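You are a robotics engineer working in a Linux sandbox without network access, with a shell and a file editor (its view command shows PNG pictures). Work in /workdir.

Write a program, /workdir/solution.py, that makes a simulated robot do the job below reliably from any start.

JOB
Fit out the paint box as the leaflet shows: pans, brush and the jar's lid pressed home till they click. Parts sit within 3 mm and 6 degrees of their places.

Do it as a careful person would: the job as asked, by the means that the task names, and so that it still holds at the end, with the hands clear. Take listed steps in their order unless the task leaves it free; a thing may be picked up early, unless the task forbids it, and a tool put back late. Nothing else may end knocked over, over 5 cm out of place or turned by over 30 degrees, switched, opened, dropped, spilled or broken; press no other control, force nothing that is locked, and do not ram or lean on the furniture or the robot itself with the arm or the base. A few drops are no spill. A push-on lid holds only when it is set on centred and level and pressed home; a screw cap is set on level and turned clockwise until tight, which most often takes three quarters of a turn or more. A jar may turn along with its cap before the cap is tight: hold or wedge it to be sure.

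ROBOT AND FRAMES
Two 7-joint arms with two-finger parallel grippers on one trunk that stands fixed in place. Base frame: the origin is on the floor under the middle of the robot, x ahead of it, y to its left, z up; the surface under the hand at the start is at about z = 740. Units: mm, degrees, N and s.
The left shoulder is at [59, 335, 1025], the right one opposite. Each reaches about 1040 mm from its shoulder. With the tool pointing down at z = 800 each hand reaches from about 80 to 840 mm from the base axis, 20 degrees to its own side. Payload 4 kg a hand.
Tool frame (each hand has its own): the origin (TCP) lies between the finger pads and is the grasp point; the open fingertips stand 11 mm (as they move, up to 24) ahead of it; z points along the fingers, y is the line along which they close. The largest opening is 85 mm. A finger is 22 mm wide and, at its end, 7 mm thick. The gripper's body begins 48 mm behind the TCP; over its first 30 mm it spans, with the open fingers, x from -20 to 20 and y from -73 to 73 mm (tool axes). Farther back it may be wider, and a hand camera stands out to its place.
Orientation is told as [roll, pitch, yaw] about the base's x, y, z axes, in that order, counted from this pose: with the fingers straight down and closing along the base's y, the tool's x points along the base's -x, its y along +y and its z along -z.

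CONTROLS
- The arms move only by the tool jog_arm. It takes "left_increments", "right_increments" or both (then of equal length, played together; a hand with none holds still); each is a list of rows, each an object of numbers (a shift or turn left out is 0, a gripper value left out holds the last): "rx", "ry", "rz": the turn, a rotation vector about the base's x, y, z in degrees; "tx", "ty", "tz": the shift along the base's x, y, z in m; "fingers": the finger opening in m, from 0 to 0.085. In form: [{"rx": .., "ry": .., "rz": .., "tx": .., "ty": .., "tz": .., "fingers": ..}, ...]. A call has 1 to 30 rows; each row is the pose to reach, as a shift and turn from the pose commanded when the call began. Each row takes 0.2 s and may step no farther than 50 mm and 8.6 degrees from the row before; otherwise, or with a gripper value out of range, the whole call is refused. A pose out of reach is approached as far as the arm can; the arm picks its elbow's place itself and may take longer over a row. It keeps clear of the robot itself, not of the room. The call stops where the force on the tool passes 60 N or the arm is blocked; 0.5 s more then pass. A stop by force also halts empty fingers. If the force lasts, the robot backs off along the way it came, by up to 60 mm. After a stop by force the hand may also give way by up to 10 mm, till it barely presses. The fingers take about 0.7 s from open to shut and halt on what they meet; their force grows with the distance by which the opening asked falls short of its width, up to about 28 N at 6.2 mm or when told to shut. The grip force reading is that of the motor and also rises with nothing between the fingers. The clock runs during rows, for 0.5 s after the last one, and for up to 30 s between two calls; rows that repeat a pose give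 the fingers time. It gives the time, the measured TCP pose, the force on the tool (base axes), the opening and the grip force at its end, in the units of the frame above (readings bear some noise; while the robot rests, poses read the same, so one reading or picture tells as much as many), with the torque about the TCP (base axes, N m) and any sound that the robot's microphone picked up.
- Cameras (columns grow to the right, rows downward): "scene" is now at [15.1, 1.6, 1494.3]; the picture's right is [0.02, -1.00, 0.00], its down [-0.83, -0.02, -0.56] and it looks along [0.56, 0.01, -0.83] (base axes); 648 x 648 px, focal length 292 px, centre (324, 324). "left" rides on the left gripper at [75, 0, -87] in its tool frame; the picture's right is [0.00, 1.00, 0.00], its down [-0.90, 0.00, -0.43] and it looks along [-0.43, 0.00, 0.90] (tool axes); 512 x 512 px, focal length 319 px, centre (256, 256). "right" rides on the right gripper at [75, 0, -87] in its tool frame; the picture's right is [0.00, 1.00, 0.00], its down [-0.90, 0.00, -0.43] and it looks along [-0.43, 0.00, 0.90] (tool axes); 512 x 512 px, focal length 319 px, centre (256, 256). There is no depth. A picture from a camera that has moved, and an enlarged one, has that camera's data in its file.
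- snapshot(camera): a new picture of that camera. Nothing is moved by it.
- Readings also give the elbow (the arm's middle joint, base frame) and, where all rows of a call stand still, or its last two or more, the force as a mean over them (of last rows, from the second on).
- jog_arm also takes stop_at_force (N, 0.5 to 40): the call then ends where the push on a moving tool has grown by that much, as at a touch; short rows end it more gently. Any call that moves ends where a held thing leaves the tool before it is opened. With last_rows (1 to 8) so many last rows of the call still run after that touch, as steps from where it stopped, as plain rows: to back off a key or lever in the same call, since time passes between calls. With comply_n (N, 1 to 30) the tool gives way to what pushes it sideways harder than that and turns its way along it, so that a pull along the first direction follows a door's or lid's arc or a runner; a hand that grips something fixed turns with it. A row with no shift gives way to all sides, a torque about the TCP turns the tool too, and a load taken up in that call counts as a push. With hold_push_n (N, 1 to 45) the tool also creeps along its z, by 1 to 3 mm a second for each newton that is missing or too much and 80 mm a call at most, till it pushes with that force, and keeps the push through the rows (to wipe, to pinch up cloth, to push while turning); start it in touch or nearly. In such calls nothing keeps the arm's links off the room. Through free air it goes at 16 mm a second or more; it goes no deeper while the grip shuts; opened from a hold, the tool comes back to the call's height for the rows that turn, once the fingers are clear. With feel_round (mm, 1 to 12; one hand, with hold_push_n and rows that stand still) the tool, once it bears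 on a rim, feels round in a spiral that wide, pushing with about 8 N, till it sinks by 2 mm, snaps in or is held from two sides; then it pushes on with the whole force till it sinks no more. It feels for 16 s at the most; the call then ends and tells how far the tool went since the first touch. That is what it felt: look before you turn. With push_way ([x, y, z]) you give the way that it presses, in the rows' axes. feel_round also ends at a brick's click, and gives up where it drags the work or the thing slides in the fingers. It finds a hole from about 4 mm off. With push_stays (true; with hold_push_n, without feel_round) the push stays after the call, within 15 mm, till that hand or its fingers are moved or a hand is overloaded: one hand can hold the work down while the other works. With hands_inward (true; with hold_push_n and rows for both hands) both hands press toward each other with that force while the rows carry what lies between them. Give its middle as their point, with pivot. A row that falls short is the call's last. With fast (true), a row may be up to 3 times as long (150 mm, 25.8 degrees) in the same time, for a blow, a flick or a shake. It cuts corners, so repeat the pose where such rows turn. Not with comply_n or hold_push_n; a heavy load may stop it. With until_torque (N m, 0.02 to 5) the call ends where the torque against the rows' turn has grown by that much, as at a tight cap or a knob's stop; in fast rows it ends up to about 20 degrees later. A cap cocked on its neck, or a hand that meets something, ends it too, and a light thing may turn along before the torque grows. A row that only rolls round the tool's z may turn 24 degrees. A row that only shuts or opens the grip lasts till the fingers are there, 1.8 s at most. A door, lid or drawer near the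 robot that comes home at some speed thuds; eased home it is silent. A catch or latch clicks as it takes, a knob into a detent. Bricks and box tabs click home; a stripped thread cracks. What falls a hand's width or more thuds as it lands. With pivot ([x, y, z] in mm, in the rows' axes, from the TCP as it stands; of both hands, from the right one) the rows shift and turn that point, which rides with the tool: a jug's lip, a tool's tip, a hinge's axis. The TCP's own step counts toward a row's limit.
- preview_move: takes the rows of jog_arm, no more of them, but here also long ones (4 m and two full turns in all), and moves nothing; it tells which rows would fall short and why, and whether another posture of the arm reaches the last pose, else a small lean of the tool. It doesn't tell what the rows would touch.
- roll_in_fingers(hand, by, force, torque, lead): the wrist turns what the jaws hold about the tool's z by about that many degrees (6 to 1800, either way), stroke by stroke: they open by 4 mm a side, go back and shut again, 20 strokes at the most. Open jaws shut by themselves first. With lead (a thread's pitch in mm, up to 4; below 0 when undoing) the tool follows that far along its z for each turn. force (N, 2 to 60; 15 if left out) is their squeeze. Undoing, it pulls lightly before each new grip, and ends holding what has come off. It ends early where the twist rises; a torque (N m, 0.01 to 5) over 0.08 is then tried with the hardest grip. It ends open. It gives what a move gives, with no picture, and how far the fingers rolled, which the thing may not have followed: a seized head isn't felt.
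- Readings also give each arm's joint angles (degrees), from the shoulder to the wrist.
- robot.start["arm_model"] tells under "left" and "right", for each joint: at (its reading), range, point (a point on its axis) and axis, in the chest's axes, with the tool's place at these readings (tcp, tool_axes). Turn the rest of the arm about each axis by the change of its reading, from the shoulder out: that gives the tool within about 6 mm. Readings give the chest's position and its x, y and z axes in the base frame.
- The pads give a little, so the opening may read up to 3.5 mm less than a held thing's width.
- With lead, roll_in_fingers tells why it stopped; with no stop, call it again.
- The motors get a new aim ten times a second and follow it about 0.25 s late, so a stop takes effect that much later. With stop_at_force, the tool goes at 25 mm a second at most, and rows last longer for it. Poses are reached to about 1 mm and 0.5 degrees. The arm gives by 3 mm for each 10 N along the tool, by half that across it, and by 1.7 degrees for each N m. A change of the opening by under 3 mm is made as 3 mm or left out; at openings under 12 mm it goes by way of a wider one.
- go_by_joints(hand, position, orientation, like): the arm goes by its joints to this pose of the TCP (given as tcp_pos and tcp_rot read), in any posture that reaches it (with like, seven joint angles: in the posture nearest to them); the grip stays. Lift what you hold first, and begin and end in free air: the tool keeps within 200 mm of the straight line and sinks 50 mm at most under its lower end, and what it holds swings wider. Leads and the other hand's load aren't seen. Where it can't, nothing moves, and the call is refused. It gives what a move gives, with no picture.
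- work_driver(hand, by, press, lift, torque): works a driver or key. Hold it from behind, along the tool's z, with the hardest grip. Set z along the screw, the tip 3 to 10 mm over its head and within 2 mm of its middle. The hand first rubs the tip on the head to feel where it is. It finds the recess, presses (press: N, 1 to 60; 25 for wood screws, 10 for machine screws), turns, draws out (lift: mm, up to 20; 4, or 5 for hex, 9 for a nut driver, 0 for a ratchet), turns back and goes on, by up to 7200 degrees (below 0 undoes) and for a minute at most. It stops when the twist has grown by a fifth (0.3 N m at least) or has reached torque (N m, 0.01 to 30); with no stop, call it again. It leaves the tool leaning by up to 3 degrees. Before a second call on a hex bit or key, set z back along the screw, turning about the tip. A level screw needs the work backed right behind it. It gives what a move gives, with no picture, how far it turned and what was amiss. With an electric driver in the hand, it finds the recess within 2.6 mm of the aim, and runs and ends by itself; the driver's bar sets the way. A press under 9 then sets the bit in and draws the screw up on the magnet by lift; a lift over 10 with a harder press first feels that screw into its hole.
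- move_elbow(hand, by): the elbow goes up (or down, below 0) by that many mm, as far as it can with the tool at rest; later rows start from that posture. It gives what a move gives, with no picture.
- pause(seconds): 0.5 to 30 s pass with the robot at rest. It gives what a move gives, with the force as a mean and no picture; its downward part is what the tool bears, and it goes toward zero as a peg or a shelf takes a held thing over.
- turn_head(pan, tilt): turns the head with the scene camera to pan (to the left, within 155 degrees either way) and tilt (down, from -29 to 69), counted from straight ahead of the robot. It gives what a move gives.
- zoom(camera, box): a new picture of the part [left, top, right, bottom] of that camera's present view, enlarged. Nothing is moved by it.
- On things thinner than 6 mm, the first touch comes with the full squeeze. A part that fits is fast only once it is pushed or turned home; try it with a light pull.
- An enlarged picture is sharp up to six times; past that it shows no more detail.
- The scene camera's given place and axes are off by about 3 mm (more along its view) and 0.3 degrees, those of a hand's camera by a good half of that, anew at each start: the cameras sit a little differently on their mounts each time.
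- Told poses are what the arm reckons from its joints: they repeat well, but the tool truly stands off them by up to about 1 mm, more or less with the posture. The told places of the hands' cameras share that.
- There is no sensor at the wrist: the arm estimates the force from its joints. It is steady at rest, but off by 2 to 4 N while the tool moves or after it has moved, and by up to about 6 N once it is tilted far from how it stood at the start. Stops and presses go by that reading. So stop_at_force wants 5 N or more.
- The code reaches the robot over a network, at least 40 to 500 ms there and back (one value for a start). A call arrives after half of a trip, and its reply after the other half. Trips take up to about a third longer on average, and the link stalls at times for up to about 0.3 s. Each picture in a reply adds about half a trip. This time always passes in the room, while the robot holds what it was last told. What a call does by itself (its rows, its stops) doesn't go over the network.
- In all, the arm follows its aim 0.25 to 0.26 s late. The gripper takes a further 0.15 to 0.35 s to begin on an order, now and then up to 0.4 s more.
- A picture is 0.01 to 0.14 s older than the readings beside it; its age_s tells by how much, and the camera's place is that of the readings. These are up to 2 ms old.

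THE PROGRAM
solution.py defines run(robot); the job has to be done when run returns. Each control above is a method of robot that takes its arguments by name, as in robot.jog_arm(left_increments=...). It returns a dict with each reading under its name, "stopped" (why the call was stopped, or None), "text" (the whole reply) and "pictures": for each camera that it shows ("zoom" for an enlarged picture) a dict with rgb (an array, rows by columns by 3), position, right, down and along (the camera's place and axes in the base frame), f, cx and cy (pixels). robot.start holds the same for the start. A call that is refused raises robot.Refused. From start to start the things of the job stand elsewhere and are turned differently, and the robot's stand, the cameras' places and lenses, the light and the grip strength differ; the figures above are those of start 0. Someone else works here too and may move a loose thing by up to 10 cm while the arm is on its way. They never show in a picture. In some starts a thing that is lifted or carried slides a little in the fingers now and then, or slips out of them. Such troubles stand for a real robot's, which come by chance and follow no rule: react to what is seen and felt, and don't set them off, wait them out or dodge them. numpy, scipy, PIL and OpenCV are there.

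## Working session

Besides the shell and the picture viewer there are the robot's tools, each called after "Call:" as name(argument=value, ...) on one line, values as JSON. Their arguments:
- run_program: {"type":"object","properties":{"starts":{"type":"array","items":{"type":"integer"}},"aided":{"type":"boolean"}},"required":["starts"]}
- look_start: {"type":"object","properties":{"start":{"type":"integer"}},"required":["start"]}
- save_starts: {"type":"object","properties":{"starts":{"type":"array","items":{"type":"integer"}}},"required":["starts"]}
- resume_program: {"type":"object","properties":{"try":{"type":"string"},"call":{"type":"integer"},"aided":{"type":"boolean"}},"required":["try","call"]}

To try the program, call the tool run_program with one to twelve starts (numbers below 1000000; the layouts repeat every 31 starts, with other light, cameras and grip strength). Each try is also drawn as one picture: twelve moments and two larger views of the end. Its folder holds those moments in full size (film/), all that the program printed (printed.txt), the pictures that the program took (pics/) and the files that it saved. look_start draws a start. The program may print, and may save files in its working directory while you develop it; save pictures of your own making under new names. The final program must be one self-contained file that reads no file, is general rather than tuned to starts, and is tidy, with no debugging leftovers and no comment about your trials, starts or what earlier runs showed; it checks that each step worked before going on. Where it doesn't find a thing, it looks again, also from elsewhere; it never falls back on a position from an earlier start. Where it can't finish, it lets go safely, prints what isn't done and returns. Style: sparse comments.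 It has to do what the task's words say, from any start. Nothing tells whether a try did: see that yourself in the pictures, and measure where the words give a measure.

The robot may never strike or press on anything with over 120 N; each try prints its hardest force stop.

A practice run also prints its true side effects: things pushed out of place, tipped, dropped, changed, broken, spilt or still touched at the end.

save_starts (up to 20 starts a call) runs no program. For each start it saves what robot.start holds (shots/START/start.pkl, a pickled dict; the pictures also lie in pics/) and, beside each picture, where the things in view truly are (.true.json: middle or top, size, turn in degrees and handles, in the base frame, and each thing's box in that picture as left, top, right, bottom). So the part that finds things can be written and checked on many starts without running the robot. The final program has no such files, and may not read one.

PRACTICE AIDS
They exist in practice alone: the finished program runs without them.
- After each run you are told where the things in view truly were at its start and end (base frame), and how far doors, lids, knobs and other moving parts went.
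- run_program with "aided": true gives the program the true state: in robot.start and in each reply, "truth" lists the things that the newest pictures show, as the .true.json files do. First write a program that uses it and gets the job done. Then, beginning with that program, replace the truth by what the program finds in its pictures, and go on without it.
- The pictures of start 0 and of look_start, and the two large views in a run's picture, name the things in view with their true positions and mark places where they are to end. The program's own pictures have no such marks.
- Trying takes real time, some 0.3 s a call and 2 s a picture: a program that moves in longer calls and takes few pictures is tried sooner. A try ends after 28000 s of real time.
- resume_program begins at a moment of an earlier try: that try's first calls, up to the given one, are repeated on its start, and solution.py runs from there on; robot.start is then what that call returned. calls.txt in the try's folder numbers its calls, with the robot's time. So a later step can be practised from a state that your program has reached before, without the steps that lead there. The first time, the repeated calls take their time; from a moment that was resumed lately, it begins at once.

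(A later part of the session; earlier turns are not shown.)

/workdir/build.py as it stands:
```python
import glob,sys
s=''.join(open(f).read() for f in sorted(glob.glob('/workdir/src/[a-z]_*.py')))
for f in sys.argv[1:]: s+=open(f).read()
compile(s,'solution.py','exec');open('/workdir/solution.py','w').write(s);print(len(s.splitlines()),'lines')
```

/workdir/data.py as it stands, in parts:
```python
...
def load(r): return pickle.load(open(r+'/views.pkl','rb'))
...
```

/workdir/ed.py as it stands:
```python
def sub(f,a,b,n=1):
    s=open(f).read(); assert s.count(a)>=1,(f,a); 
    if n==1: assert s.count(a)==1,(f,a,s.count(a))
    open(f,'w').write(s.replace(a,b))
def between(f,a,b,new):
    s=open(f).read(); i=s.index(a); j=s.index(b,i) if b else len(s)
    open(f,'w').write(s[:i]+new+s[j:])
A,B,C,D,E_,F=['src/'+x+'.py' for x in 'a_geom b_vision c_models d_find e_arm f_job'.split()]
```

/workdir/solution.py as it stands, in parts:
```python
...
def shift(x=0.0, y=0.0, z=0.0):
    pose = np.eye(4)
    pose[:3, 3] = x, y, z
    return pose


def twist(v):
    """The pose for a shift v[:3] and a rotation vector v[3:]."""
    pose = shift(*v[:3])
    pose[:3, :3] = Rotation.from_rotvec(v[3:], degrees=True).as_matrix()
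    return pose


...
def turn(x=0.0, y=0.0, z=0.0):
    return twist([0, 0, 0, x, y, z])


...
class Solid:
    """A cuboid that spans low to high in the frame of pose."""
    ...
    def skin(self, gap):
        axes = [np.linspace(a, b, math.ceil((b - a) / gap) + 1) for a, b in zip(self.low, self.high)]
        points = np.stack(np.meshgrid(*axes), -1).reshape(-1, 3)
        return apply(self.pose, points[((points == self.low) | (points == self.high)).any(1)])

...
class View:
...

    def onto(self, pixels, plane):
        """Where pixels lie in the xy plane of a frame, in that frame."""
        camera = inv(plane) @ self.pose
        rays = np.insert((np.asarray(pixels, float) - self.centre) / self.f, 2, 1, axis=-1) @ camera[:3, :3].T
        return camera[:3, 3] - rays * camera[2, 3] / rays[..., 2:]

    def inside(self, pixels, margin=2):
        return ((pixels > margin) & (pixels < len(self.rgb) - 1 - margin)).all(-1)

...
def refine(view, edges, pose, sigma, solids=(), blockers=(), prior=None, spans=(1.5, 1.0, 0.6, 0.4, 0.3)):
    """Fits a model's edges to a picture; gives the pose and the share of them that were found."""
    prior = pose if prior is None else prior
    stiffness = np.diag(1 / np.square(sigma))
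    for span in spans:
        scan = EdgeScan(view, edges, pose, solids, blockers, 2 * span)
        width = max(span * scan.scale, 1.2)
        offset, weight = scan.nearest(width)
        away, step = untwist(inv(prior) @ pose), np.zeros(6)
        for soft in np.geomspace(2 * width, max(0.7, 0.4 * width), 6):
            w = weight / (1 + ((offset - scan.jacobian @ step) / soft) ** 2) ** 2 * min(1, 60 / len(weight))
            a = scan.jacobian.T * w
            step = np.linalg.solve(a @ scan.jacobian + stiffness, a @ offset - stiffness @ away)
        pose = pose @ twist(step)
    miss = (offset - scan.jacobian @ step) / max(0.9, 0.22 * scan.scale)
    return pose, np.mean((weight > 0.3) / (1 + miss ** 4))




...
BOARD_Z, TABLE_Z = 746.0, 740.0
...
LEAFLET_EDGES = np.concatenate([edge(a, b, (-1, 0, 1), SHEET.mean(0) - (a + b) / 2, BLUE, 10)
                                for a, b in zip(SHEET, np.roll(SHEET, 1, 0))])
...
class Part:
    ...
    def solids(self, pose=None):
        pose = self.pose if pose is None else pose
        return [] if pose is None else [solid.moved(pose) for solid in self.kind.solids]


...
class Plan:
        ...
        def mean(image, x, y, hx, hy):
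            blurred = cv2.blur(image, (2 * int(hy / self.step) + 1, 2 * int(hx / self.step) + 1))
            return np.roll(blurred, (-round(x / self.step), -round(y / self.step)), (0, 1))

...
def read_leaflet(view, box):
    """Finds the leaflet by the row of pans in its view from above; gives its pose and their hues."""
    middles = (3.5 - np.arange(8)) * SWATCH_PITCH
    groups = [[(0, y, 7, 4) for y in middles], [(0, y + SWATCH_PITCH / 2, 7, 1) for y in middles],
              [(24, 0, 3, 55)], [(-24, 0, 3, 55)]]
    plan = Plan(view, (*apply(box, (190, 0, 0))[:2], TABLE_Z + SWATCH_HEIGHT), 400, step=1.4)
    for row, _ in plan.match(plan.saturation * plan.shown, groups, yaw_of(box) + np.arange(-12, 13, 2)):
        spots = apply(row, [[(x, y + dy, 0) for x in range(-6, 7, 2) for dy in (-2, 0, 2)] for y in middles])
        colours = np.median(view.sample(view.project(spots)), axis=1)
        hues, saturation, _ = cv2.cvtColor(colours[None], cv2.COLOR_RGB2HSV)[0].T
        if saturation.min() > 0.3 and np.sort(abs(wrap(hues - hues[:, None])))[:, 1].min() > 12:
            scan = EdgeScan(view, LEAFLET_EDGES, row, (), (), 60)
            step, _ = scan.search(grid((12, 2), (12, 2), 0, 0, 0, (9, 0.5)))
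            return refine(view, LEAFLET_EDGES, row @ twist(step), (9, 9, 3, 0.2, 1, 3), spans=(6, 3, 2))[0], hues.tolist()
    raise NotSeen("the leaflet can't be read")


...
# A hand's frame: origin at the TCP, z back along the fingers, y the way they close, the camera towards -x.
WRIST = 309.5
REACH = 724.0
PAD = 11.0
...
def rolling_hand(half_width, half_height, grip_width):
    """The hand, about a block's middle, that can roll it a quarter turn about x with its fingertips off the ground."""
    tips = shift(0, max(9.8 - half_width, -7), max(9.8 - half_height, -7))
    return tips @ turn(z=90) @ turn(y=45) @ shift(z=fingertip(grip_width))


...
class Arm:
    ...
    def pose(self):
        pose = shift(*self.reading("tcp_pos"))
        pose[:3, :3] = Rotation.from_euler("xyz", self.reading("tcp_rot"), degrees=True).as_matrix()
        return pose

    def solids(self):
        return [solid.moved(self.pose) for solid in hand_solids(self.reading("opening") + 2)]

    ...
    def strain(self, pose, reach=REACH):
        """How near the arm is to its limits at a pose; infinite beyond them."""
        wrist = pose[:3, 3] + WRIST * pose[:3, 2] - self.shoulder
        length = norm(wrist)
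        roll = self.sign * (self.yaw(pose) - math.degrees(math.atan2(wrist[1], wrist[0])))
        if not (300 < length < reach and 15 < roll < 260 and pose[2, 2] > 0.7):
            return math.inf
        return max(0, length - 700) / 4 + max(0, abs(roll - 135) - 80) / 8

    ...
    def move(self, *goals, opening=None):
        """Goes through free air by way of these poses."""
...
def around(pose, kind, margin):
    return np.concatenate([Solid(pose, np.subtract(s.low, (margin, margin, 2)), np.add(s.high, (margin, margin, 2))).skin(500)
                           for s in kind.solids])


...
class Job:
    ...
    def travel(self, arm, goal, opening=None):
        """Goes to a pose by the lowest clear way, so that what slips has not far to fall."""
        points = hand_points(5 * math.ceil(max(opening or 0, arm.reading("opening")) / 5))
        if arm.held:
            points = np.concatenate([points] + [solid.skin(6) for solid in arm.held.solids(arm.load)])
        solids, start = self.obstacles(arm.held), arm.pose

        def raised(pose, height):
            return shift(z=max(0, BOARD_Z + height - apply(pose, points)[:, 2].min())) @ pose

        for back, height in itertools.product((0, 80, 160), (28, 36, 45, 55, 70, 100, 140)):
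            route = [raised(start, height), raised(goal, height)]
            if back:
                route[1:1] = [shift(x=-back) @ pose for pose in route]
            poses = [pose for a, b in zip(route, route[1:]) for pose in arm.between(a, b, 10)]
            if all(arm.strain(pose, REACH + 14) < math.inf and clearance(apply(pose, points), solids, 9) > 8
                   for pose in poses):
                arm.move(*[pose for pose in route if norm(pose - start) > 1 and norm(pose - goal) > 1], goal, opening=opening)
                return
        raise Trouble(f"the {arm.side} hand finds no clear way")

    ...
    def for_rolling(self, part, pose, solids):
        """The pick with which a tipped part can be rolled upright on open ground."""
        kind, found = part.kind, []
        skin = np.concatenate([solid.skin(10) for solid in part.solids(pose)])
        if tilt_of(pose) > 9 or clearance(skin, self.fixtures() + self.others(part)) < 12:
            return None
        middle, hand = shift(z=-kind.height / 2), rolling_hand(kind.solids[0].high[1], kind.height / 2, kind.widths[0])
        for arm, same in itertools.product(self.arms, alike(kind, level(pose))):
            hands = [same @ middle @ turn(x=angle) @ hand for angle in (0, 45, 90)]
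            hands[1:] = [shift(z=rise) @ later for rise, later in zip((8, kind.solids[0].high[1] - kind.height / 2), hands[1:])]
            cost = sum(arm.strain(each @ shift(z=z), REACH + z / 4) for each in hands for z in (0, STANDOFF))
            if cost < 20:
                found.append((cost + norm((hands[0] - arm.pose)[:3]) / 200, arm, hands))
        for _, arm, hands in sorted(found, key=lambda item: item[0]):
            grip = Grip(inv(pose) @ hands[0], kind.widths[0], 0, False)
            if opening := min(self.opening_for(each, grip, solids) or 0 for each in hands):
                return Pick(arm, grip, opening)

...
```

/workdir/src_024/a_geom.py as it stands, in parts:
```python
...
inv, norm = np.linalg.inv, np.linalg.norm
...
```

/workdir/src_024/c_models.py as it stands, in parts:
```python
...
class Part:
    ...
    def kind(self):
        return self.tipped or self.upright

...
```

```bash
cd /workdir && sed -n 311,600p src/f_job.py
```

```text
                found.append((cost + norm((hands[0] - arm.pose)[:3]) / 200, arm, hands))
        for _, arm, hands in sorted(found, key=lambda item: item[0]):
            grip = Grip(inv(pose) @ hands[0], kind.widths[0], 0, False)
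            if opening := min(self.opening_for(each, grip, solids) or 0 for each in hands):
                return Pick(arm, grip, opening)

    def direct(self, part, pose, solids):
        """The pick that takes a part on from a pose with no change of grip."""
        return (self.for_rolling if part.tipped else self.straight_home)(part, pose, solids)

    def free_spots(self, part):
        """Level poses with room round them, on the board before the box or else on the table."""
        box = self.berth
        for (x, z), y, yaw in itertools.product(((-128, BOARD_Z), (-260, TABLE_Z)), (0, 50, -50, 100, -100, 150, -150, 220, -220),
                                                (0, 90, 45, -45)):
            spot = shift(*apply(box, (x, y - box[1, 3], 0))[:2], z + part.kind.height) @ turn(z=yaw_of(box) + yaw)
            points = np.concatenate([solid.skin(10) for solid in part.solids(spot)])
            if clearance(points, self.fixtures() + self.others(part), 25) > 22:
                yield spot

    def by_way_of(self, part, arm, grip, spots, solids):
        for spot in spots:
            hand = spot @ grip.pose
            if arm.strain(hand) < 6 and self.opening_for(hand, grip, solids):
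                return spot

    def plan(self, part):
        """How to pick a part up, or None if no grip is free."""
        solids = self.obstacles(part)
        if pick := self.direct(part, part.pose, solids):
            return pick
        spots = list(itertools.islice((spot for free in self.free_spots(part) for spot in (free, free @ turn(z=180))
                                       if self.direct(part, spot, solids)), 12))
        for aside, depth in itertools.product((0, 0.3, -0.3, 0.6, -0.6), (1, 0.55)):
            for _, arm, grip in self.picks(part.pose, grips(part.kind, depth, aside))[:40]:
                if opening := self.opening_for(part.pose @ grip.pose, grip, solids):
                    if (spot := self.by_way_of(part, arm, grip, spots, solids)) is not None:
                        return Pick(arm, grip, opening, spot)

    def fingertips_on(self, part, pose, arm):
        """The arm and the pose with which shut fingertips rest on a part, leaning as little as they can."""
        top = level(pose) @ shift(z=max(solid.high[2] for solid in part.kind.solids))
        for lean, arm, yaw in itertools.product(sorted(range(-40, 41, 8), key=abs), (arm, *self.arms), (90, -90, 0, 180)):
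            hand = top @ turn(z=yaw) @ turn(y=lean) @ shift(-np.sign(lean) * PAD, 0, fingertip(0))
            if arm.strain(hand) < 8 and clearance(apply(hand, hand_points(0)), self.others(part), 4) > -1:
                return arm, hand
        raise Trouble(f"{part.name} can't be reached")

    # ------------------------------------------------------------ handling

    def approach(self, part):
        """Looks at a part from just above it, till the hand stands ready to take it; gives the arm and the pick."""
        arm = self.locate(part)
        pick = self.plan(part)
        for _ in range(4):
            if pick:
                arm = pick.arm
                self.use(arm)
                self.travel(arm, part.pose @ pick.grip.pose @ shift(z=STANDOFF), pick.opening)
            else:
                self.travel(arm, arm.aimed(part.pose[:3, 3], arm.yaw(arm.pose), 75), 85)
            self.look_closely(arm, part)
            if part.seated or not (pick := self.plan(part)):
                return arm, None
            off = untwist(inv(part.pose @ pick.grip.pose @ shift(z=STANDOFF)) @ arm.pose)
            if pick.arm is arm and norm(off[:3]) < 25 and norm(off[3:]) < 25:
                return arm, pick
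        raise Trouble(f"no steady grip on {part.name} is found")

    def take(self, part, pick):
        arm, hand = pick.arm, part.pose @ pick.grip.pose
        deeper = 5 if part.kind is BRUSH else 0  # so thin that the fingertips must find what it lies on
        arm.move(hand @ shift(z=STANDOFF - 10), opening=pick.opening)
        met = arm.feel(hand @ shift(z=-deeper), 10, 4)
        high = (inv(hand) @ arm.pose)[2, 3]
        if high > 1.7 + deeper / 3:
            raise Trouble(f"the fingers met something above {part.name}")
        if met and deeper:
            hand = hand @ shift(z=high)
        elif abs(high) > 0.5:
            arm.move(hand)
        arm.fingers(0)
        if not -3.5 < arm.reading("opening") - pick.grip.width < 2.5:
            arm.fingers(pick.opening)
            raise Trouble(f"{part.name} isn't between the fingers as it should be")
        off = untwist(inv(arm.pose) @ hand) * (1, 0, 1, 0, 1, 0)
        arm.held, arm.load = part, twist(off) @ inv(pick.grip.pose)
        part.pressed, part.astray = False, part.tipped

    def way_out(self, part):
        """A level shift that brings a part to where it can be gripped."""
        solids, things = self.obstacles(part), self.fixtures() + self.others(part)
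        skin = np.concatenate([solid.skin(5) for solid in part.kind.solids])
        flat = level(part.pose)
        flat[2, 3] = BOARD_Z + part.kind.height
        least = min(clearance(apply(shift(z=2) @ part.pose, skin), things, 2), 0) - 0.5
        for length, angle in itertools.product((12, 24, 40, 60), sorted(range(0, 360, 30), key=lambda a: abs(a - 180))):
            way = apply(turn(z=angle), (length, 0, 0))
            if all(clearance(apply(shift(*way * t) @ shift(z=2) @ part.pose, skin), things, 2) > least
                   for t in (0.25, 0.5, 0.75, 1)):
                on_board = clearance(apply(shift(*way) @ flat, skin), things, 2) > 0
                goal = shift(*way) @ (flat if on_board else part.pose)
                if any(self.opening_for(goal @ grip.pose, grip, solids)
                       for _, _, grip in self.picks(goal, grips(part.kind))[:8]):
                    return way
        raise Trouble(f"{part.name} can't be gripped or slid free")

    def drag(self, arm, part):
        """Slides a part that can't be gripped, with the fingertips on top of it."""
        way = self.way_out(part)
        arm, hand = self.fingertips_on(part, part.pose, arm)
        self.use(arm)
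        self.travel(arm, shift(z=22) @ hand, 0)
        if not arm.feel(shift(z=-12) @ hand, 5):
            raise Trouble(f"the fingertips don't meet {part.name}")
        goal = shift(*way * (1 + 8 / norm(way))) @ arm.pose
        arm.jog(arm.between(arm.pose, goal, 4), hold_push_n=6, push_way=[0, 0, -1])
        part.pose = shift(*way) @ part.pose
        arm.move(shift(z=STANDOFF) @ arm.pose)
        arm.fingers(60)

    def let_go(self, arm, room):
        part, arm.held = arm.held, None
        part.pose = arm.pose @ arm.load
        arm.fingers(arm.reading("opening") + room)
        arm.move(arm.pose @ shift(z=15), arm.pose @ shift(z=STANDOFF))

    def set_down(self, arm, spot):
        self.travel(arm, shift(z=28) @ spot @ inv(arm.load))
        if not arm.held.tipped:
            with suppress(NotSeen):
                self.look_at_load(arm)
        hand = spot @ inv(arm.load)
        arm.move(shift(z=6) @ hand)
        arm.feel(shift(z=-9) @ hand, 6)
        self.let_go(arm, 10)

    def stand_up(self, arm, part):
        """Rolls a held pan that has tipped over upright, in quarter turns with a new grip for each."""
        kind, width = part.kind, part.kind.widths[0]
        wide, high = kind.solids[0].high[1], kind.height / 2
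        middle = shift(*part.pose[:3, 3]) @ shift(z=-high) @ turn(z=yaw_of(arm.pose) - 90)
        for quarter in range(kind.quarters):
            hand = rolling_hand(wide, high, width)
            if quarter:
                arm.fingers(width + 10)
                arm.move(middle @ shift(z=4) @ turn(x=45) @ hand, middle @ hand)
                arm.fingers(0)
            raised = middle @ shift(z=math.hypot(wide, high) - high + 6)
            arm.move(*[raised @ turn(x=angle) @ hand for angle in (0, 30, 60, 90)])
            middle, wide, high = middle @ shift(z=wide - high), high, wide
            arm.feel(middle @ shift(z=-8) @ turn(x=90) @ hand, 5)
        self.let_go(arm, 10)
        part.kind, part.pose = PAN, middle @ shift(z=high)

    def insert(self, arm, part):
        kind = part.kind

        def caught():
            return (arm.pose - hand)[2, 3] > kind.sink - 2.5 and not self.link.latched

        self.travel(arm, shift(z=kind.sink + 18) @ self.homeward(part, arm, arm.load)[0])
        self.look_at_box(arm)
        self.look_at_load(arm)
        hand, cost = self.homeward(part, arm, arm.load)
        if cost == math.inf:
            raise Trouble(f"{part.name} has slid too far in the fingers")
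        arm.move(shift(z=kind.sink + 3) @ hand)
        if not arm.feel(shift(z=-9) @ hand, 7):
            raise Trouble(f"{part.name} meets nothing at its place")
        if caught():
            arm.jog([arm.pose] * 5, hold_push_n=12, feel_round=3, push_way=[0, 0, -1])
        if caught():
            raise Trouble(f"{part.name} doesn't go into its place")
        if kind.clicks and not self.link.latched:
            arm.feel(shift(z=-26) @ arm.pose, 22)
        self.let_go(arm, 4.5 if kind in (DISH, BRUSH) else 8)
        self.check(arm, part)
        self.press_home(arm, part)

    def check(self, arm, part):
        self.look_at_box(arm)
        if self.in_place(part, part.kind.sink):
            part.pose = self.box @ part.home
        self.look_closely(arm, part)

    def wants_pressing(self, part):
        return part.kind.clicks and not part.seated and self.in_place(part, part.kind.sink)

    def press(self, arm, part):
        """Pushes on a part in its place with the fingertips; gives the arm that did it."""
        arm, hand = self.fingertips_on(part, self.box @ part.home, arm)
        self.use(arm)
        self.travel(arm, shift(z=part.kind.sink + 12) @ hand, 0)
        arm.feel(shift(z=-35) @ hand, 32)
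        arm.move(shift(z=10) @ hand, hand @ shift(z=STANDOFF - 8))
        arm.fingers(60)
        part.pressed = True
        return arm

    def press_home(self, arm, part):
        for _ in range(3):
            if self.wants_pressing(part):
                arm = self.press(arm, part)
                self.check(arm, part)

    def advance(self, part):
        arm, pick = self.approach(part)
        if self.wants_pressing(part) and not part.pressed:
            self.press_home(arm, part)
        elif pick:
            self.take(part, pick)
            if pick.spot is not None:
                self.set_down(arm, pick.spot)
            elif part.tipped:
                self.stand_up(arm, part)
            else:
                self.insert(arm, part)
        elif not part.seated:
            self.drag(arm, part)

    def recover(self):
        """Draws the hands back and puts down what they hold."""
        for arm in self.arms:
            if arm.held:
                spots = (spot for spot in self.free_spots(arm.held) if arm.strain(spot @ inv(arm.load)) < math.inf)
                if (spot := next(spots, None)) is not None:
                    self.set_down(arm, spot)
                else:
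                    arm.feel(shift(z=-90) @ arm.pose, 6)
                    self.let_go(arm, 10)
            elif arm.pose[2, 3] < BOARD_Z + 80:
                arm.move(arm.pose @ shift(z=STANDOFF))

    def fit_in(self, part):
        self.link.latched = part.clicked
        for _ in range(8):
            if part.seated:
                return
            try:
                self.advance(part)
            except Trouble as why:
                print(f"{part.name}: {why}")
                with suppress(Trouble):
                    self.recover()
        if not part.seated:
            raise Trouble(f"{part.name} can't be fitted")

    def fit_all(self):
        for part in self.parts:
            self.fit_in(part)
        if self.link.loosened:
            for part in self.parts:
                if part.kind.clicks:
                    self.press(self.arms[0], part)
            self.link.loosened = False

    def undone(self):
        return [part.name for part in self.parts if not part.seated] if self.parts else ["all the parts"]


def run(robot):
    job = Job(robot)
    for last in (False, False, True):
        try:
            if not job.parts:
                job.begin()
            job.fit_all()
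        except Trouble as why:
            print(why)
        with suppress(Trouble):
            job.recover()
            if job.parts and not last:
                job.inspect()
        if not job.undone():
            break
    for arm in job.arms:
        with suppress(Trouble):
            job.park(arm)
    print("Not done: " + ", ".join(job.undone()) if job.undone() else "The paint box is fitted out.")
```

```bash
cd /workdir && cat ed.py && python3 - <<'E'
import pickle,glob,numpy as np
s=pickle.load(open(sorted(glob.glob('shots/*/start.pkl'))[0],'rb'))
m=s['arm_model']['left']
J=m['joints'] if 'joints' in m else m
print(m.keys() if isinstance(m,dict) else type(m))
for j in J: print(j)
E
ls runs | tail -20
```

```text
def sub(f,a,b,n=1):
    s=open(f).read(); assert s.count(a)>=1,(f,a); 
    if n==1: assert s.count(a)==1,(f,a,s.count(a))
    open(f,'w').write(s.replace(a,b))
def between(f,a,b,new):
    s=open(f).read(); i=s.index(a); j=s.index(b,i) if b else len(s)
    open(f,'w').write(s[:i]+new+s[j:])
A,B,C,D,E_,F=['src/'+x+'.py' for x in 'a_geom b_vision c_models d_find e_arm f_job'.split()]
dict_keys(['at', 'range', 'point', 'axis', 'slides', 'tcp', 'tool_axes'])
at
range
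point
axis
slides
tcp
tool_axes
023_start107
023_start108
023_start109
023_start110
023_start111
023_start112
023_start113
023_start114
023_start115
023_start118
023_start119
024_start14
024_start2
025_start14
025_start2
025_start7
026_start21
026_start26
026_start4
026_start9
```

```bash
cd /workdir && python3 - <<'E'
import pickle,glob,numpy as np
s=pickle.load(open(sorted(glob.glob('shots/*/start.pkl'))[0],'rb'))
m=s['arm_model']['left']
P=np.array(m['point']);print(m['range']);print(P, np.linalg.norm(P[3]-P[1]),np.linalg.norm(P[5]-P[3]),np.linalg.norm(P[5]-np.array(m['tcp'])))
E
cat dbg.py; cat drop.py; ls runs/026_start9; cat sm.sh
```

```text
[[-175.0, 175.0], [-126.0, 126.0], [-175.0, 175.0], [2.0, 145.0], [-175.0, 175.0], [-117.0, 117.0], [-175.0, 175.0]]
[[  60.   330.  -128.4]
 [  58.5  335.2    0. ]
 [ 149.3  367.9  187. ]
 [ 239.3  389.   376.1]
 [ 406.8  280.8  315.1]
 [ 493.1  228.4  283. ]
 [ 493.1  228.3  115.5]] 420.7544295667011 314.4430155051945 309.5000161550884


# ---- debug hooks (not part of the final file)
import pickle as _pk, time as _tm, traceback as _tb
np.set_printoptions(precision=2, suppress=True, linewidth=200)
_LOG = open("log.txt", "w", buffering=1); _N = [0]; _J = []; _REC = []
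def _log(*a): print(*a, file=_LOG)
_call = Link.call
def _dcall(self, control, **k):
    r = _call(self, control, **k); _N[0] += 1
    if control == "jog_arm":
        h = "left" if "left_increments" in k else "right"; o = {a: b for a, b in k.items() if "incr" not in a}
        extra = [l.replace('tool went since the first touch','')[:120] for l in r["text"].split("\n") if not l.startswith(("left_", "right_", "chest", "head", "t:", h + " joints", "stopped"))]
        _log(f"  #{_N[0]} t{r['t']:.0f} {h[0]} n{len(k[h + '_increments'])}", o or "", r[h + "_tcp_pos"], r[h + "_tcp_rot"], "F", r[h + "_force"], "op", r[h + "_opening"], str(r["stopped"]).split("): ")[-1][:24] if r["stopped"] else "", extra or "")
    elif control == "go_by_joints": _log(f"  #{_N[0]}", control, r[k["hand"] + "_joint angles"], r[k["hand"] + "_tcp_pos"], r["stopped"])
    else: _log(f"  #{_N[0]}", control, k, r.get("heard") or "")
    return r
Link.call = _dcall
def _truth(part, pose):
    T = _J[0].link.readings.get("truth") or []
    nm = {"brush": "travel brush", "jar": "water jar", "lid": "jar lid", "mixing dish": "mixing dish"}.get(part.name, "paint pan")
    c = apply(pose, [0, 0, -part.kind.height / 2 if part.tipped else {"brush": 0, "jar": -8.5}.get(part.name, -part.kind.height / 2)])
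    T = [t for t in T if t["name"] == nm]
    if not T: return ""
    t = min(T, key=lambda t: norm(c - t["centre"])); return f"truth {t['centre']} y{t['yaw']} t{t['tilt']} err {c - t['centre']}"
def _new(): return not _REC or _REC[-1][0] != _N[0]
def _wrapf(name, show):
    f = globals()[name]
    def g(*a, **k):
        t0 = _tm.time()
        try: r = f(*a, **k)
        except Trouble as e:
            _log(" ", name, "!!", e); _new() and len(_REC) < 300 and _REC.append((_N[0], name, tuple(replace(x) if isinstance(x, Part) else x for x in a), None, _J[0].link.readings.get("truth"))); raise
        _log(" ", name, show(a, r), f"{_tm.time() - t0:.1f}s")
        if name in ("fit_held", "fit_closely", "find_part") and len(_REC) < 300 and (name != "find_part" or len(a[0].rgb) < 600) and _new(): _REC.append((_N[0], name, tuple(replace(x) if isinstance(x, Part) else x for x in a), r, _J[0].link.readings.get("truth")))
        return r
    globals()[name] = g
_wrapf("fit_box", lambda a, r: (untwist(r[0]), round(float(r[1]), 2)))
def _nm(p): return p.name + (f" T{p.kind.height:.0f}" if p.tipped else "")
_wrapf("find_part", lambda a, r: f"{_nm(a[1])} {untwist(r[0])} s{r[1]:.2f}")
_wrapf("fit_closely", lambda a, r: f"{_nm(a[1])} {None if r[0] is None else untwist(r[0])} q{r[1]:.2f} " + (_truth(a[1], r[0]) if r[0] is not None else ""))
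_wrapf("fit_held", lambda a, r: f"{a[1].name} slip {untwist(r[0] @ inv(a[3]))} q{r[1]:.2f} " + _truth(a[1], a[2] @ r[0]))
_wrapf("find_outline", lambda a, r: f"{_nm(a[1])} {untwist(r)}")
_bf = best_fit
def best_fit(view, part, g, b, sigma):
    r = _bf(view, part, g, b, sigma)
    if tuple(sigma) == (3, 3, 0.5, 1, 1, 3): _log("  insp", part.name, r[0] is not None and untwist(inv(g[0]) @ r[0]), round(float(r[1]), 2))
    return r
_wrapf("mount_from", lambda a, r: (untwist(r[0]), untwist(r[1])))
def _wrapm(name, show=None):
    f = getattr(Job, name)
    def g(self, *a, **k):
        if not _J: _J.append(self)
        if not show: _log(name, [getattr(x, "name", getattr(x, "side", "")) for x in a])
        t0 = _tm.time()
        try: r = f(self, *a, **k)
        except Trouble as e: _log(" ", name, "!!", e); raise
        if show: _log(" ", name, show(self, a, r), f"{_tm.time() - t0:.1f}s")
        return r
    setattr(Job, name, g)
for _n in ("begin", "survey", "approach", "take", "insert", "set_down", "recover", "drag", "press", "inspect", "stand_up"): _wrapm(_n)
_wrapm("plan", lambda s, a, r: r and f"{r.arm.side} lean {r.grip.cost*2} tcp {r.grip.pose[:3,3]} w{r.grip.width} op{r.opening} yaw {r.arm.yaw(a[0].pose @ r.grip.pose):.0f} spot {None if r.spot is None else untwist(r.spot)[[0, 1, 5]]}")
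_wrapm("way_out", lambda s, a, r: r)
_wrapm("fingertips_on", lambda s, a, r: (r[0].side, untwist(r[1])))
_wrapm("check", lambda s, a, r: f"{a[1].name} {s.miss(a[1], a[1].pose)} {a[1].seated}")
_run = run
def run(robot):
    try: _run(robot)
    except Exception: _tb.print_exc(); _log(_tb.format_exc()); print(_tb.format_exc()[-1500:])
    _seen = {}
    def view(x): return dict(view=1, rgb=np.uint8((x.rgb * 0.8).clip(0, 255)), told=x.told, pose=x.pose, f=x.f, centre=x.centre)
    def plain(x):
        if isinstance(x, View): return _seen.setdefault(id(x), None) or _seen.__setitem__(id(x), view(x)) or _seen[id(x)]
        if 0: return dict(view=1, rgb=np.float16(x.rgb) if 0 else np.uint8((x.rgb * 0.8).clip(0, 255)), told=x.told, pose=x.pose, f=x.f, centre=x.centre)
        if isinstance(x, Part): return dict(part=x.name, hue=x.hue, height=x.kind.height, tipped=bool(x.tipped))
        if isinstance(x, Solid): return dict(solid=(x.pose, x.low, x.high))
        if isinstance(x, (list, tuple)): return [plain(y) for y in x]
        return x
    _pk.dump(plain(_REC), open("rec.pkl", "wb"))
    print("calls", _N[0], "t", _J[0].link.readings["t"] if _J else 0)


# ---- practice only: let each part fall once on its way over the box
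import random as _rd
_dropped = set(); _insert = Job.insert; _jog = Arm.jog; _want = [None]
def _dinsert(self, arm, part):
    _want[0] = part if part.name not in _dropped and DROP(part) else None
    try: return _insert(self, arm, part)
    finally: _want[0] = None
def _djog(self, poses, opening=None, **o):
    part, J = _want[0], _J[0] if _J else None
    if part is not None and self.held is part and not o:
        loc = [apply(inv(J.box), (p @ self.load)[:3, 3]) for p in poses]
        over = [i for i, q in enumerate(loc) if abs(q[0]) < 88 and abs(q[1]) < 150]
        if over:
            k = _rd.Random(hash((tuple(np.round(self.camera.whole.eye, 1)), len(_dropped)))).choice(over)
            _dropped.add(part.name); _want[0] = None
            start, rows = self.pose, []
            for i, pose in enumerate(poses[:k + 2]):
                step = np.r_[(pose - start)[:3, 3] / 1000, untwist(pose @ inv(start))[3:]]
                rows.append(dict(zip(("tx", "ty", "tz", "rx", "ry", "rz"), step.tolist())))
                if i >= k: rows[-1]["fingers"] = (self.reading("opening") + 14) / 1000
            _log("DROP", part.name, loc[k])
            self.link.call("jog_arm", **{f"{self.side}_increments": rows})
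            self.held.pose, self.held = self.pose @ self.load, None
            raise Trouble("test drop")
    return _jog(self, poses, opening, **o)
Job.insert, Arm.jog = _dinsert, _djog
DROP = lambda part: part.kind is not PAN
_fit_in = Job.fit_in; _gave = set()
def _dfit(self, part):
    if part.name in _gave: return
    try: _fit_in(self, part)
    except Trouble as e: print("GAVE UP", e); _log("GAVE UP", part.name); _gave.add(part.name)
Job.fit_in = _dfit
calls.txt
film
film.png
log.txt
pics
printed.txt
rec.pkl
solution.py
#!/bin/bash
for r in "$@"; do echo == $r; grep -E "^(DROP|take|stand_up|set_down|insert|drag|press|survey|TIP|GAVE)|!!|  check" runs/$r/log.txt | grep -v "find_part !!\|find_outline !!\|fit_box !!" | sed -E 's/ \[.*(True|False).*/ \1/; s/ \[.*//; s/^ +//' | tr '\n' ';' | sed 's/take;set_down/T+down/g; s/take;stand_up/T+up/g; s/take;insert/T+in/g; s/check \([a-z 0-9]*\) True/OK \1\n/g'; done
```

```bash
cd /workdir && cp -r src src_026 && python3 - <<'E'
from ed import *
sub(E_,"WRIST = 309.5\n","UPPER_ARM, FOREARM, WRIST = 420.8, 314.4, 309.5\n")
sub(E_,"""        if not (300 < length < reach and 15 < roll < 260 and pose[2, 2] > 0.7):
""","""        bend = math.acos(np.clip((length ** 2 + FOREARM ** 2 - UPPER_ARM ** 2) / (2 * length * FOREARM), -1, 1))
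        pitch = math.degrees(math.acos(-pose[:3, 2] @ wrist / length) - bend)
        if not (300 < length < reach and 15 < roll < 260 and pitch < 110 and pose[2, 2] > 0.7):
""")
sub(B,"    return pose, np.mean((weight > 0.3) / (1 + miss ** 4))\n\n\n","    return pose, np.mean((weight > 0.3) / (1 + miss ** 4))\n")
E
python3 build.py dbg.py && python3 - <<'E'
import ast,re
s=open('/workdir/solution.py').read().split('# ---- debug hooks')[0]
t=ast.parse(s)
names=set()
for n in ast.walk(t):
    if isinstance(n,(ast.FunctionDef,ast.ClassDef)): names.add(n.name)
    if isinstance(n,ast.Assign):
        for x in n.targets:
            for y in ast.walk(x):
                if isinstance(y,ast.Name): names.add(y.id)
                if isinstance(y,ast.Attribute): names.add(y.attr)
    if isinstance(n,(ast.Import,ast.ImportFrom)):
        for a in n.names: names.add(a.asname or a.name)
for k in sorted(names):
    if len(re.findall(r'\b'+re.escape(k)+r'\b',s))<2: print('unused',k)
print([i for i,l in enumerate(s.split('\n')) if len(l)>125], '\n\n\n\n' in s)
E
grep -n "" runs/023_start114/calls.txt | sed -n 86,95p | cut -c1-200
```

```text
1576 lines
unused onto
[920, 995, 1213, 1229] False
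86:86 187.2 s zoom
87:87 189.0 s jog_arm
88:88 191.6 s jog_arm
89:89 193.7 s jog_arm
90:90 197.5 s jog_arm
91:91 199.4 s jog_arm
92:92 203.1 s jog_arm
93:93 203.4 s snapshot
94:94 208.4 s jog_arm
95:95 208.7 s snapshot
```

```bash
cd /workdir && python3 - <<'E'
from ed import *
between(B,"    def onto(self","    def inside(","")
sub(D,"""            return refine(view, LEAFLET_EDGES, row @ twist(step), (9, 9, 3, 0.2, 1, 3), spans=(6, 3, 2))[0], hues.tolist()
""","""            pose, _ = refine(view, LEAFLET_EDGES, row @ twist(step), (9, 9, 3, 0.2, 1, 3), spans=(6, 3, 2))
            return pose, hues.tolist()
""")
sub(F,"""    return np.concatenate([Solid(pose, np.subtract(s.low, (margin, margin, 2)), np.add(s.high, (margin, margin, 2))).skin(500)
                           for s in kind.solids])
""","""    more = np.array([margin, margin, 2])
    return np.concatenate([Solid(pose, solid.low - more, solid.high + more).skin(500) for solid in kind.solids])
""")
sub(F,"""        middle, hand = shift(z=-kind.height / 2), rolling_hand(kind.solids[0].high[1], kind.height / 2, kind.widths[0])
""","""        wide, high = kind.solids[0].high[1], kind.height / 2
        hand = rolling_hand(wide, high, kind.widths[0])
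""")
sub(F,"""            hands = [same @ middle @ turn(x=angle) @ hand for angle in (0, 45, 90)]
            hands[1:] = [shift(z=rise) @ later for rise, later in zip((8, kind.solids[0].high[1] - kind.height / 2), hands[1:])]
""","""            hands = [same @ shift(z=rise - high) @ turn(x=angle) @ hand
                     for angle, rise in ((0, 0), (45, 8), (90, wide - high))]
""")
sub(F,"""        box = self.berth
        for (x, z), y, yaw in itertools.product(((-128, BOARD_Z), (-260, TABLE_Z)), (0, 50, -50, 100, -100, 150, -150, 220, -220),
                                                (0, 90, 45, -45)):
""","""        box, rows = self.berth, ((-128, BOARD_Z), (-260, TABLE_Z))
        for (x, z), y, yaw in itertools.product(rows, (0, 50, -50, 100, -100, 150, -150, 220, -220), (0, 90, 45, -45)):
""")
sub(F,"""                arm.move(*[pose for pose in route if norm(pose - start) > 1 and norm(pose - goal) > 1], goal, opening=opening)
""","""                via = [pose for pose in route if norm(pose - start) > 1 and norm(pose - goal) > 1]
                arm.move(*via, goal, opening=opening)
""")
E
python3 build.py && awk 'length>122{print FILENAME": "FNR": "length}' solution.py; python3 -c "
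import solution as s, numpy as np
print(s.around(np.eye(4), s.PAN, 10))"; python3 build.py dbg.py
```

```text
1492 lines
solution.py: 1151: 123
[[-32.5 -24.  -16. ]
 [-32.5 -24.    2. ]
 [ 32.5 -24.  -16. ]
 [ 32.5 -24.    2. ]
 [-32.5  24.  -16. ]
 [-32.5  24.    2. ]
 [ 32.5  24.  -16. ]
 [ 32.5  24.    2. ]]
1572 lines
```

Call:
resume_program(try="023_start114", call=91)

```text
start 114: the program ran to its end; ended at 200 s after 0 calls; force stops 0; side effects: none; picture: runs/027_start114/film.png
truly, at the start (base frame, mm): mixing dish middle [797.0, -250.0, 752.0], turned 76.0 degrees; water jar middle [614.0, -119.0, 765.0], turned -12.0 degrees; paint pan middle [634.0, 245.0, 753.0], turned 42.0 degrees; paint pan middle [765.0, 167.0, 753.0], turned -168.0 degrees; paint pan middle [524.0, 169.0, 753.0], turned -42.0 degrees; paint pan middle [791.0, 352.0, 752.0], turned -101.0 degrees; paint pan middle [502.0, 233.0, 753.0], turned 121.0 degrees; paint pan middle [486.0, 452.0, 751.0], turned 110.0 degrees; paint pan middle [768.0, 434.0, 753.0], turned 55.0 degrees; paint pan middle [541.0, 365.0, 753.0], turned 83.0 degrees; jar lid middle [644.0, -302.0, 752.0], turned -97.0 degrees; travel brush middle [537.0, -200.0, 758.0], turned -90.0 degrees; paint parts board middle [623.0, 60.0, 749.0], turned -90.0 degrees; paint box middle [643.0, 60.0, 753.0], turned -90.0 degrees; teal stitched napkin middle [586.0, 652.0, 741.0], its own corners [[718.0, 530.0, 741.0], [709.0, 774.0, 742.0], [463.0, 768.0, 741.0], [471.0, 524.0, 743.0]], 100% lying open; paint box leaflet middle [893.0, 60.0, 873.0], turned -90.0 degrees
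truly, at the end (base frame, mm): mixing dish middle [797.0, -250.0, 752.0], turned 76.0 degrees; water jar middle [614.0, -119.0, 765.0], turned -12.0 degrees; paint pan middle [685.0, 175.0, 757.0], turned 90.0 degrees; paint pan middle [685.0, 142.0, 757.0], turned 90.0 degrees; paint pan middle [685.0, 109.0, 757.0], turned -90.0 degrees; paint pan middle [699.0, 240.0, 760.0], turned 175.0 degrees; paint pan middle [502.0, 233.0, 753.0], turned 121.0 degrees; paint pan middle [486.0, 452.0, 751.0], turned 110.0 degrees; paint pan middle [768.0, 434.0, 753.0], turned 55.0 degrees; paint pan middle [541.0, 365.0, 753.0], turned 83.0 degrees; jar lid middle [644.0, -302.0, 752.0], turned -97.0 degrees; travel brush middle [537.0, -200.0, 758.0], turned -90.0 degrees; paint box middle [643.0, 60.0, 753.0], turned -90.0 degrees; paint parts board middle [623.0, 60.0, 749.0], turned -90.0 degrees; paint box leaflet middle [893.0, 60.0, 873.0], turned -90.0 degrees
Traceback (most recent call last):
  File "solution.py", line 1560, in run
    try: _run(robot)
         ~~~~^^^^^^^
  File "solution.py", line 1475, in run
    job = Job(robot)
  File "solution.py", line 931, in __init__
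    self.arms = [Arm(self.link, "left"), Arm(self.link, "right")]
                 ~~~^^^^^^^^^^^^^^^^^^^
  File "solution.py", line 810, in __init__
    self.camera = Camera(link, side)
                  ~~~~~~^^^^^^^^^^^^
  File "solution.py", line 790, in __init__
    self.whole = View(link.robot.start["pictures"][name])
                      ~~~~~~~~~~~~~~~~~~~~~~~~~~~~^^^^^^
KeyError: 'left'
Traceback (most recent call last):
  File "solution.py", line 1560, in run
    try: _run(robot)
         ~~~~^^^^^^^
  File "solution.py", line 1475, in run
    job = Job(robot)
  File "solution.py", line 931, in __init__
    self.arms = [Arm(self.link, "left"), Arm(self.link, "right")]
                 ~~~^^^^^^^^^^^^^^^^^^^
  File "solution.py", line 810, in __init__
    self.camera = Camera(link, side)
                  ~~~~~~^^^^^^^^^^^^
  File "solution.py", line 790, in __init__
    self.whole = View(link.robot.start["pictures"][name])
                      ~~~~~~~~~~~~~~~~~~~~~~~~~~~~^^^^^^
KeyError: 'left'

calls 0 t 0
```

Call:
run_program(starts=[114])

```text
start 114: the program ran to its end; ended at 1005 s after 477 calls; force stops 0; side effects: none; picture: runs/028_start114/film.png
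truly, at the start (base frame, mm): mixing dish middle [797.0, -250.0, 752.0], turned 76.0 degrees; water jar middle [614.0, -119.0, 765.0], turned -12.0 degrees; paint pan middle [634.0, 245.0, 753.0], turned 42.0 degrees; paint pan middle [765.0, 167.0, 753.0], turned -168.0 degrees; paint pan middle [524.0, 169.0, 753.0], turned -42.0 degrees; paint pan middle [791.0, 352.0, 752.0], turned -101.0 degrees; paint pan middle [502.0, 233.0, 753.0], turned 121.0 degrees; paint pan middle [486.0, 452.0, 751.0], turned 110.0 degrees; paint pan middle [768.0, 434.0, 753.0], turned 55.0 degrees; paint pan middle [541.0, 365.0, 753.0], turned 83.0 degrees; jar lid middle [644.0, -302.0, 752.0], turned -97.0 degrees; travel brush middle [537.0, -200.0, 758.0], turned -90.0 degrees; paint parts board middle [623.0, 60.0, 749.0], turned -90.0 degrees; paint box middle [643.0, 60.0, 753.0], turned -90.0 degrees; teal stitched napkin middle [586.0, 652.0, 741.0], its own corners [[718.0, 530.0, 741.0], [709.0, 774.0, 742.0], [463.0, 768.0, 741.0], [471.0, 524.0, 743.0]], 100% lying open; paint box leaflet middle [893.0, 60.0, 873.0], turned -90.0 degrees
truly, at the end (base frame, mm): mixing dish middle [627.0, 121.0, 758.0], turned 90.0 degrees; water jar middle [618.0, -36.0, 769.0], turned 90.0 degrees; paint pan middle [686.0, 175.0, 757.0], turned 90.0 degrees; paint pan middle [686.0, 142.0, 757.0], turned 90.0 degrees; paint pan middle [686.0, 109.0, 757.0], turned -90.0 degrees; paint pan middle [686.0, 76.0, 757.0], turned 90.0 degrees; paint pan middle [686.0, 43.0, 757.0], turned 90.0 degrees; paint pan middle [686.0, 10.0, 757.0], turned 90.0 degrees; paint pan middle [686.0, -23.0, 757.0], turned -90.0 degrees; paint pan middle [686.0, -56.0, 757.0], turned 90.0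 degrees; jar lid middle [618.0, -36.0, 787.0], turned -22.0 degrees; travel brush middle [587.0, 97.0, 758.0], turned -90.0 degrees; teal stitched napkin middle [586.0, 652.0, 741.0], its own corners [[718.0, 530.0, 741.0], [709.0, 774.0, 742.0], [463.0, 768.0, 741.0], [471.0, 524.0, 743.0]], 100% lying open
mixing dish can't be fitted
mixing dish can't be fitted
The paint box is fitted out.
calls 477 t 1004.9
```

```bash
cd /workdir && ./sm.sh 028_start114; echo; grep -n "approach \['mixing" runs/028_start114/log.txt | head -30
```

```text
== 028_start114
survey;T+in;OK pan 1
;T+in;OK pan 2
;T+in;OK pan 3
;T+down;T+in;OK pan 4
;T+in;OK pan 5
;T+in;OK pan 6
;T+in;OK pan 7
;T+in;OK pan 8
;T+in;check brush False;drag;drag;drag;drag;drag;drag;drag;drag;drag;drag;drag;drag;drag;drag;drag;drag;drag;drag;drag;T+down;T+in;OK mixing dish
;T+in;OK jar
;T+in;OK lid
;
365:approach ['mixing dish']
383:approach ['mixing dish']
404:approach ['mixing dish']
425:approach ['mixing dish']
446:approach ['mixing dish']
467:approach ['mixing dish']
488:approach ['mixing dish']
505:approach ['mixing dish']
541:approach ['mixing dish']
562:approach ['mixing dish']
583:approach ['mixing dish']
604:approach ['mixing dish']
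625:approach ['mixing dish']
646:approach ['mixing dish']
667:approach ['mixing dish']
688:approach ['mixing dish']
724:approach ['mixing dish']
745:approach ['mixing dish']
766:approach ['mixing dish']
787:approach ['mixing dish']
809:approach ['mixing dish']
```

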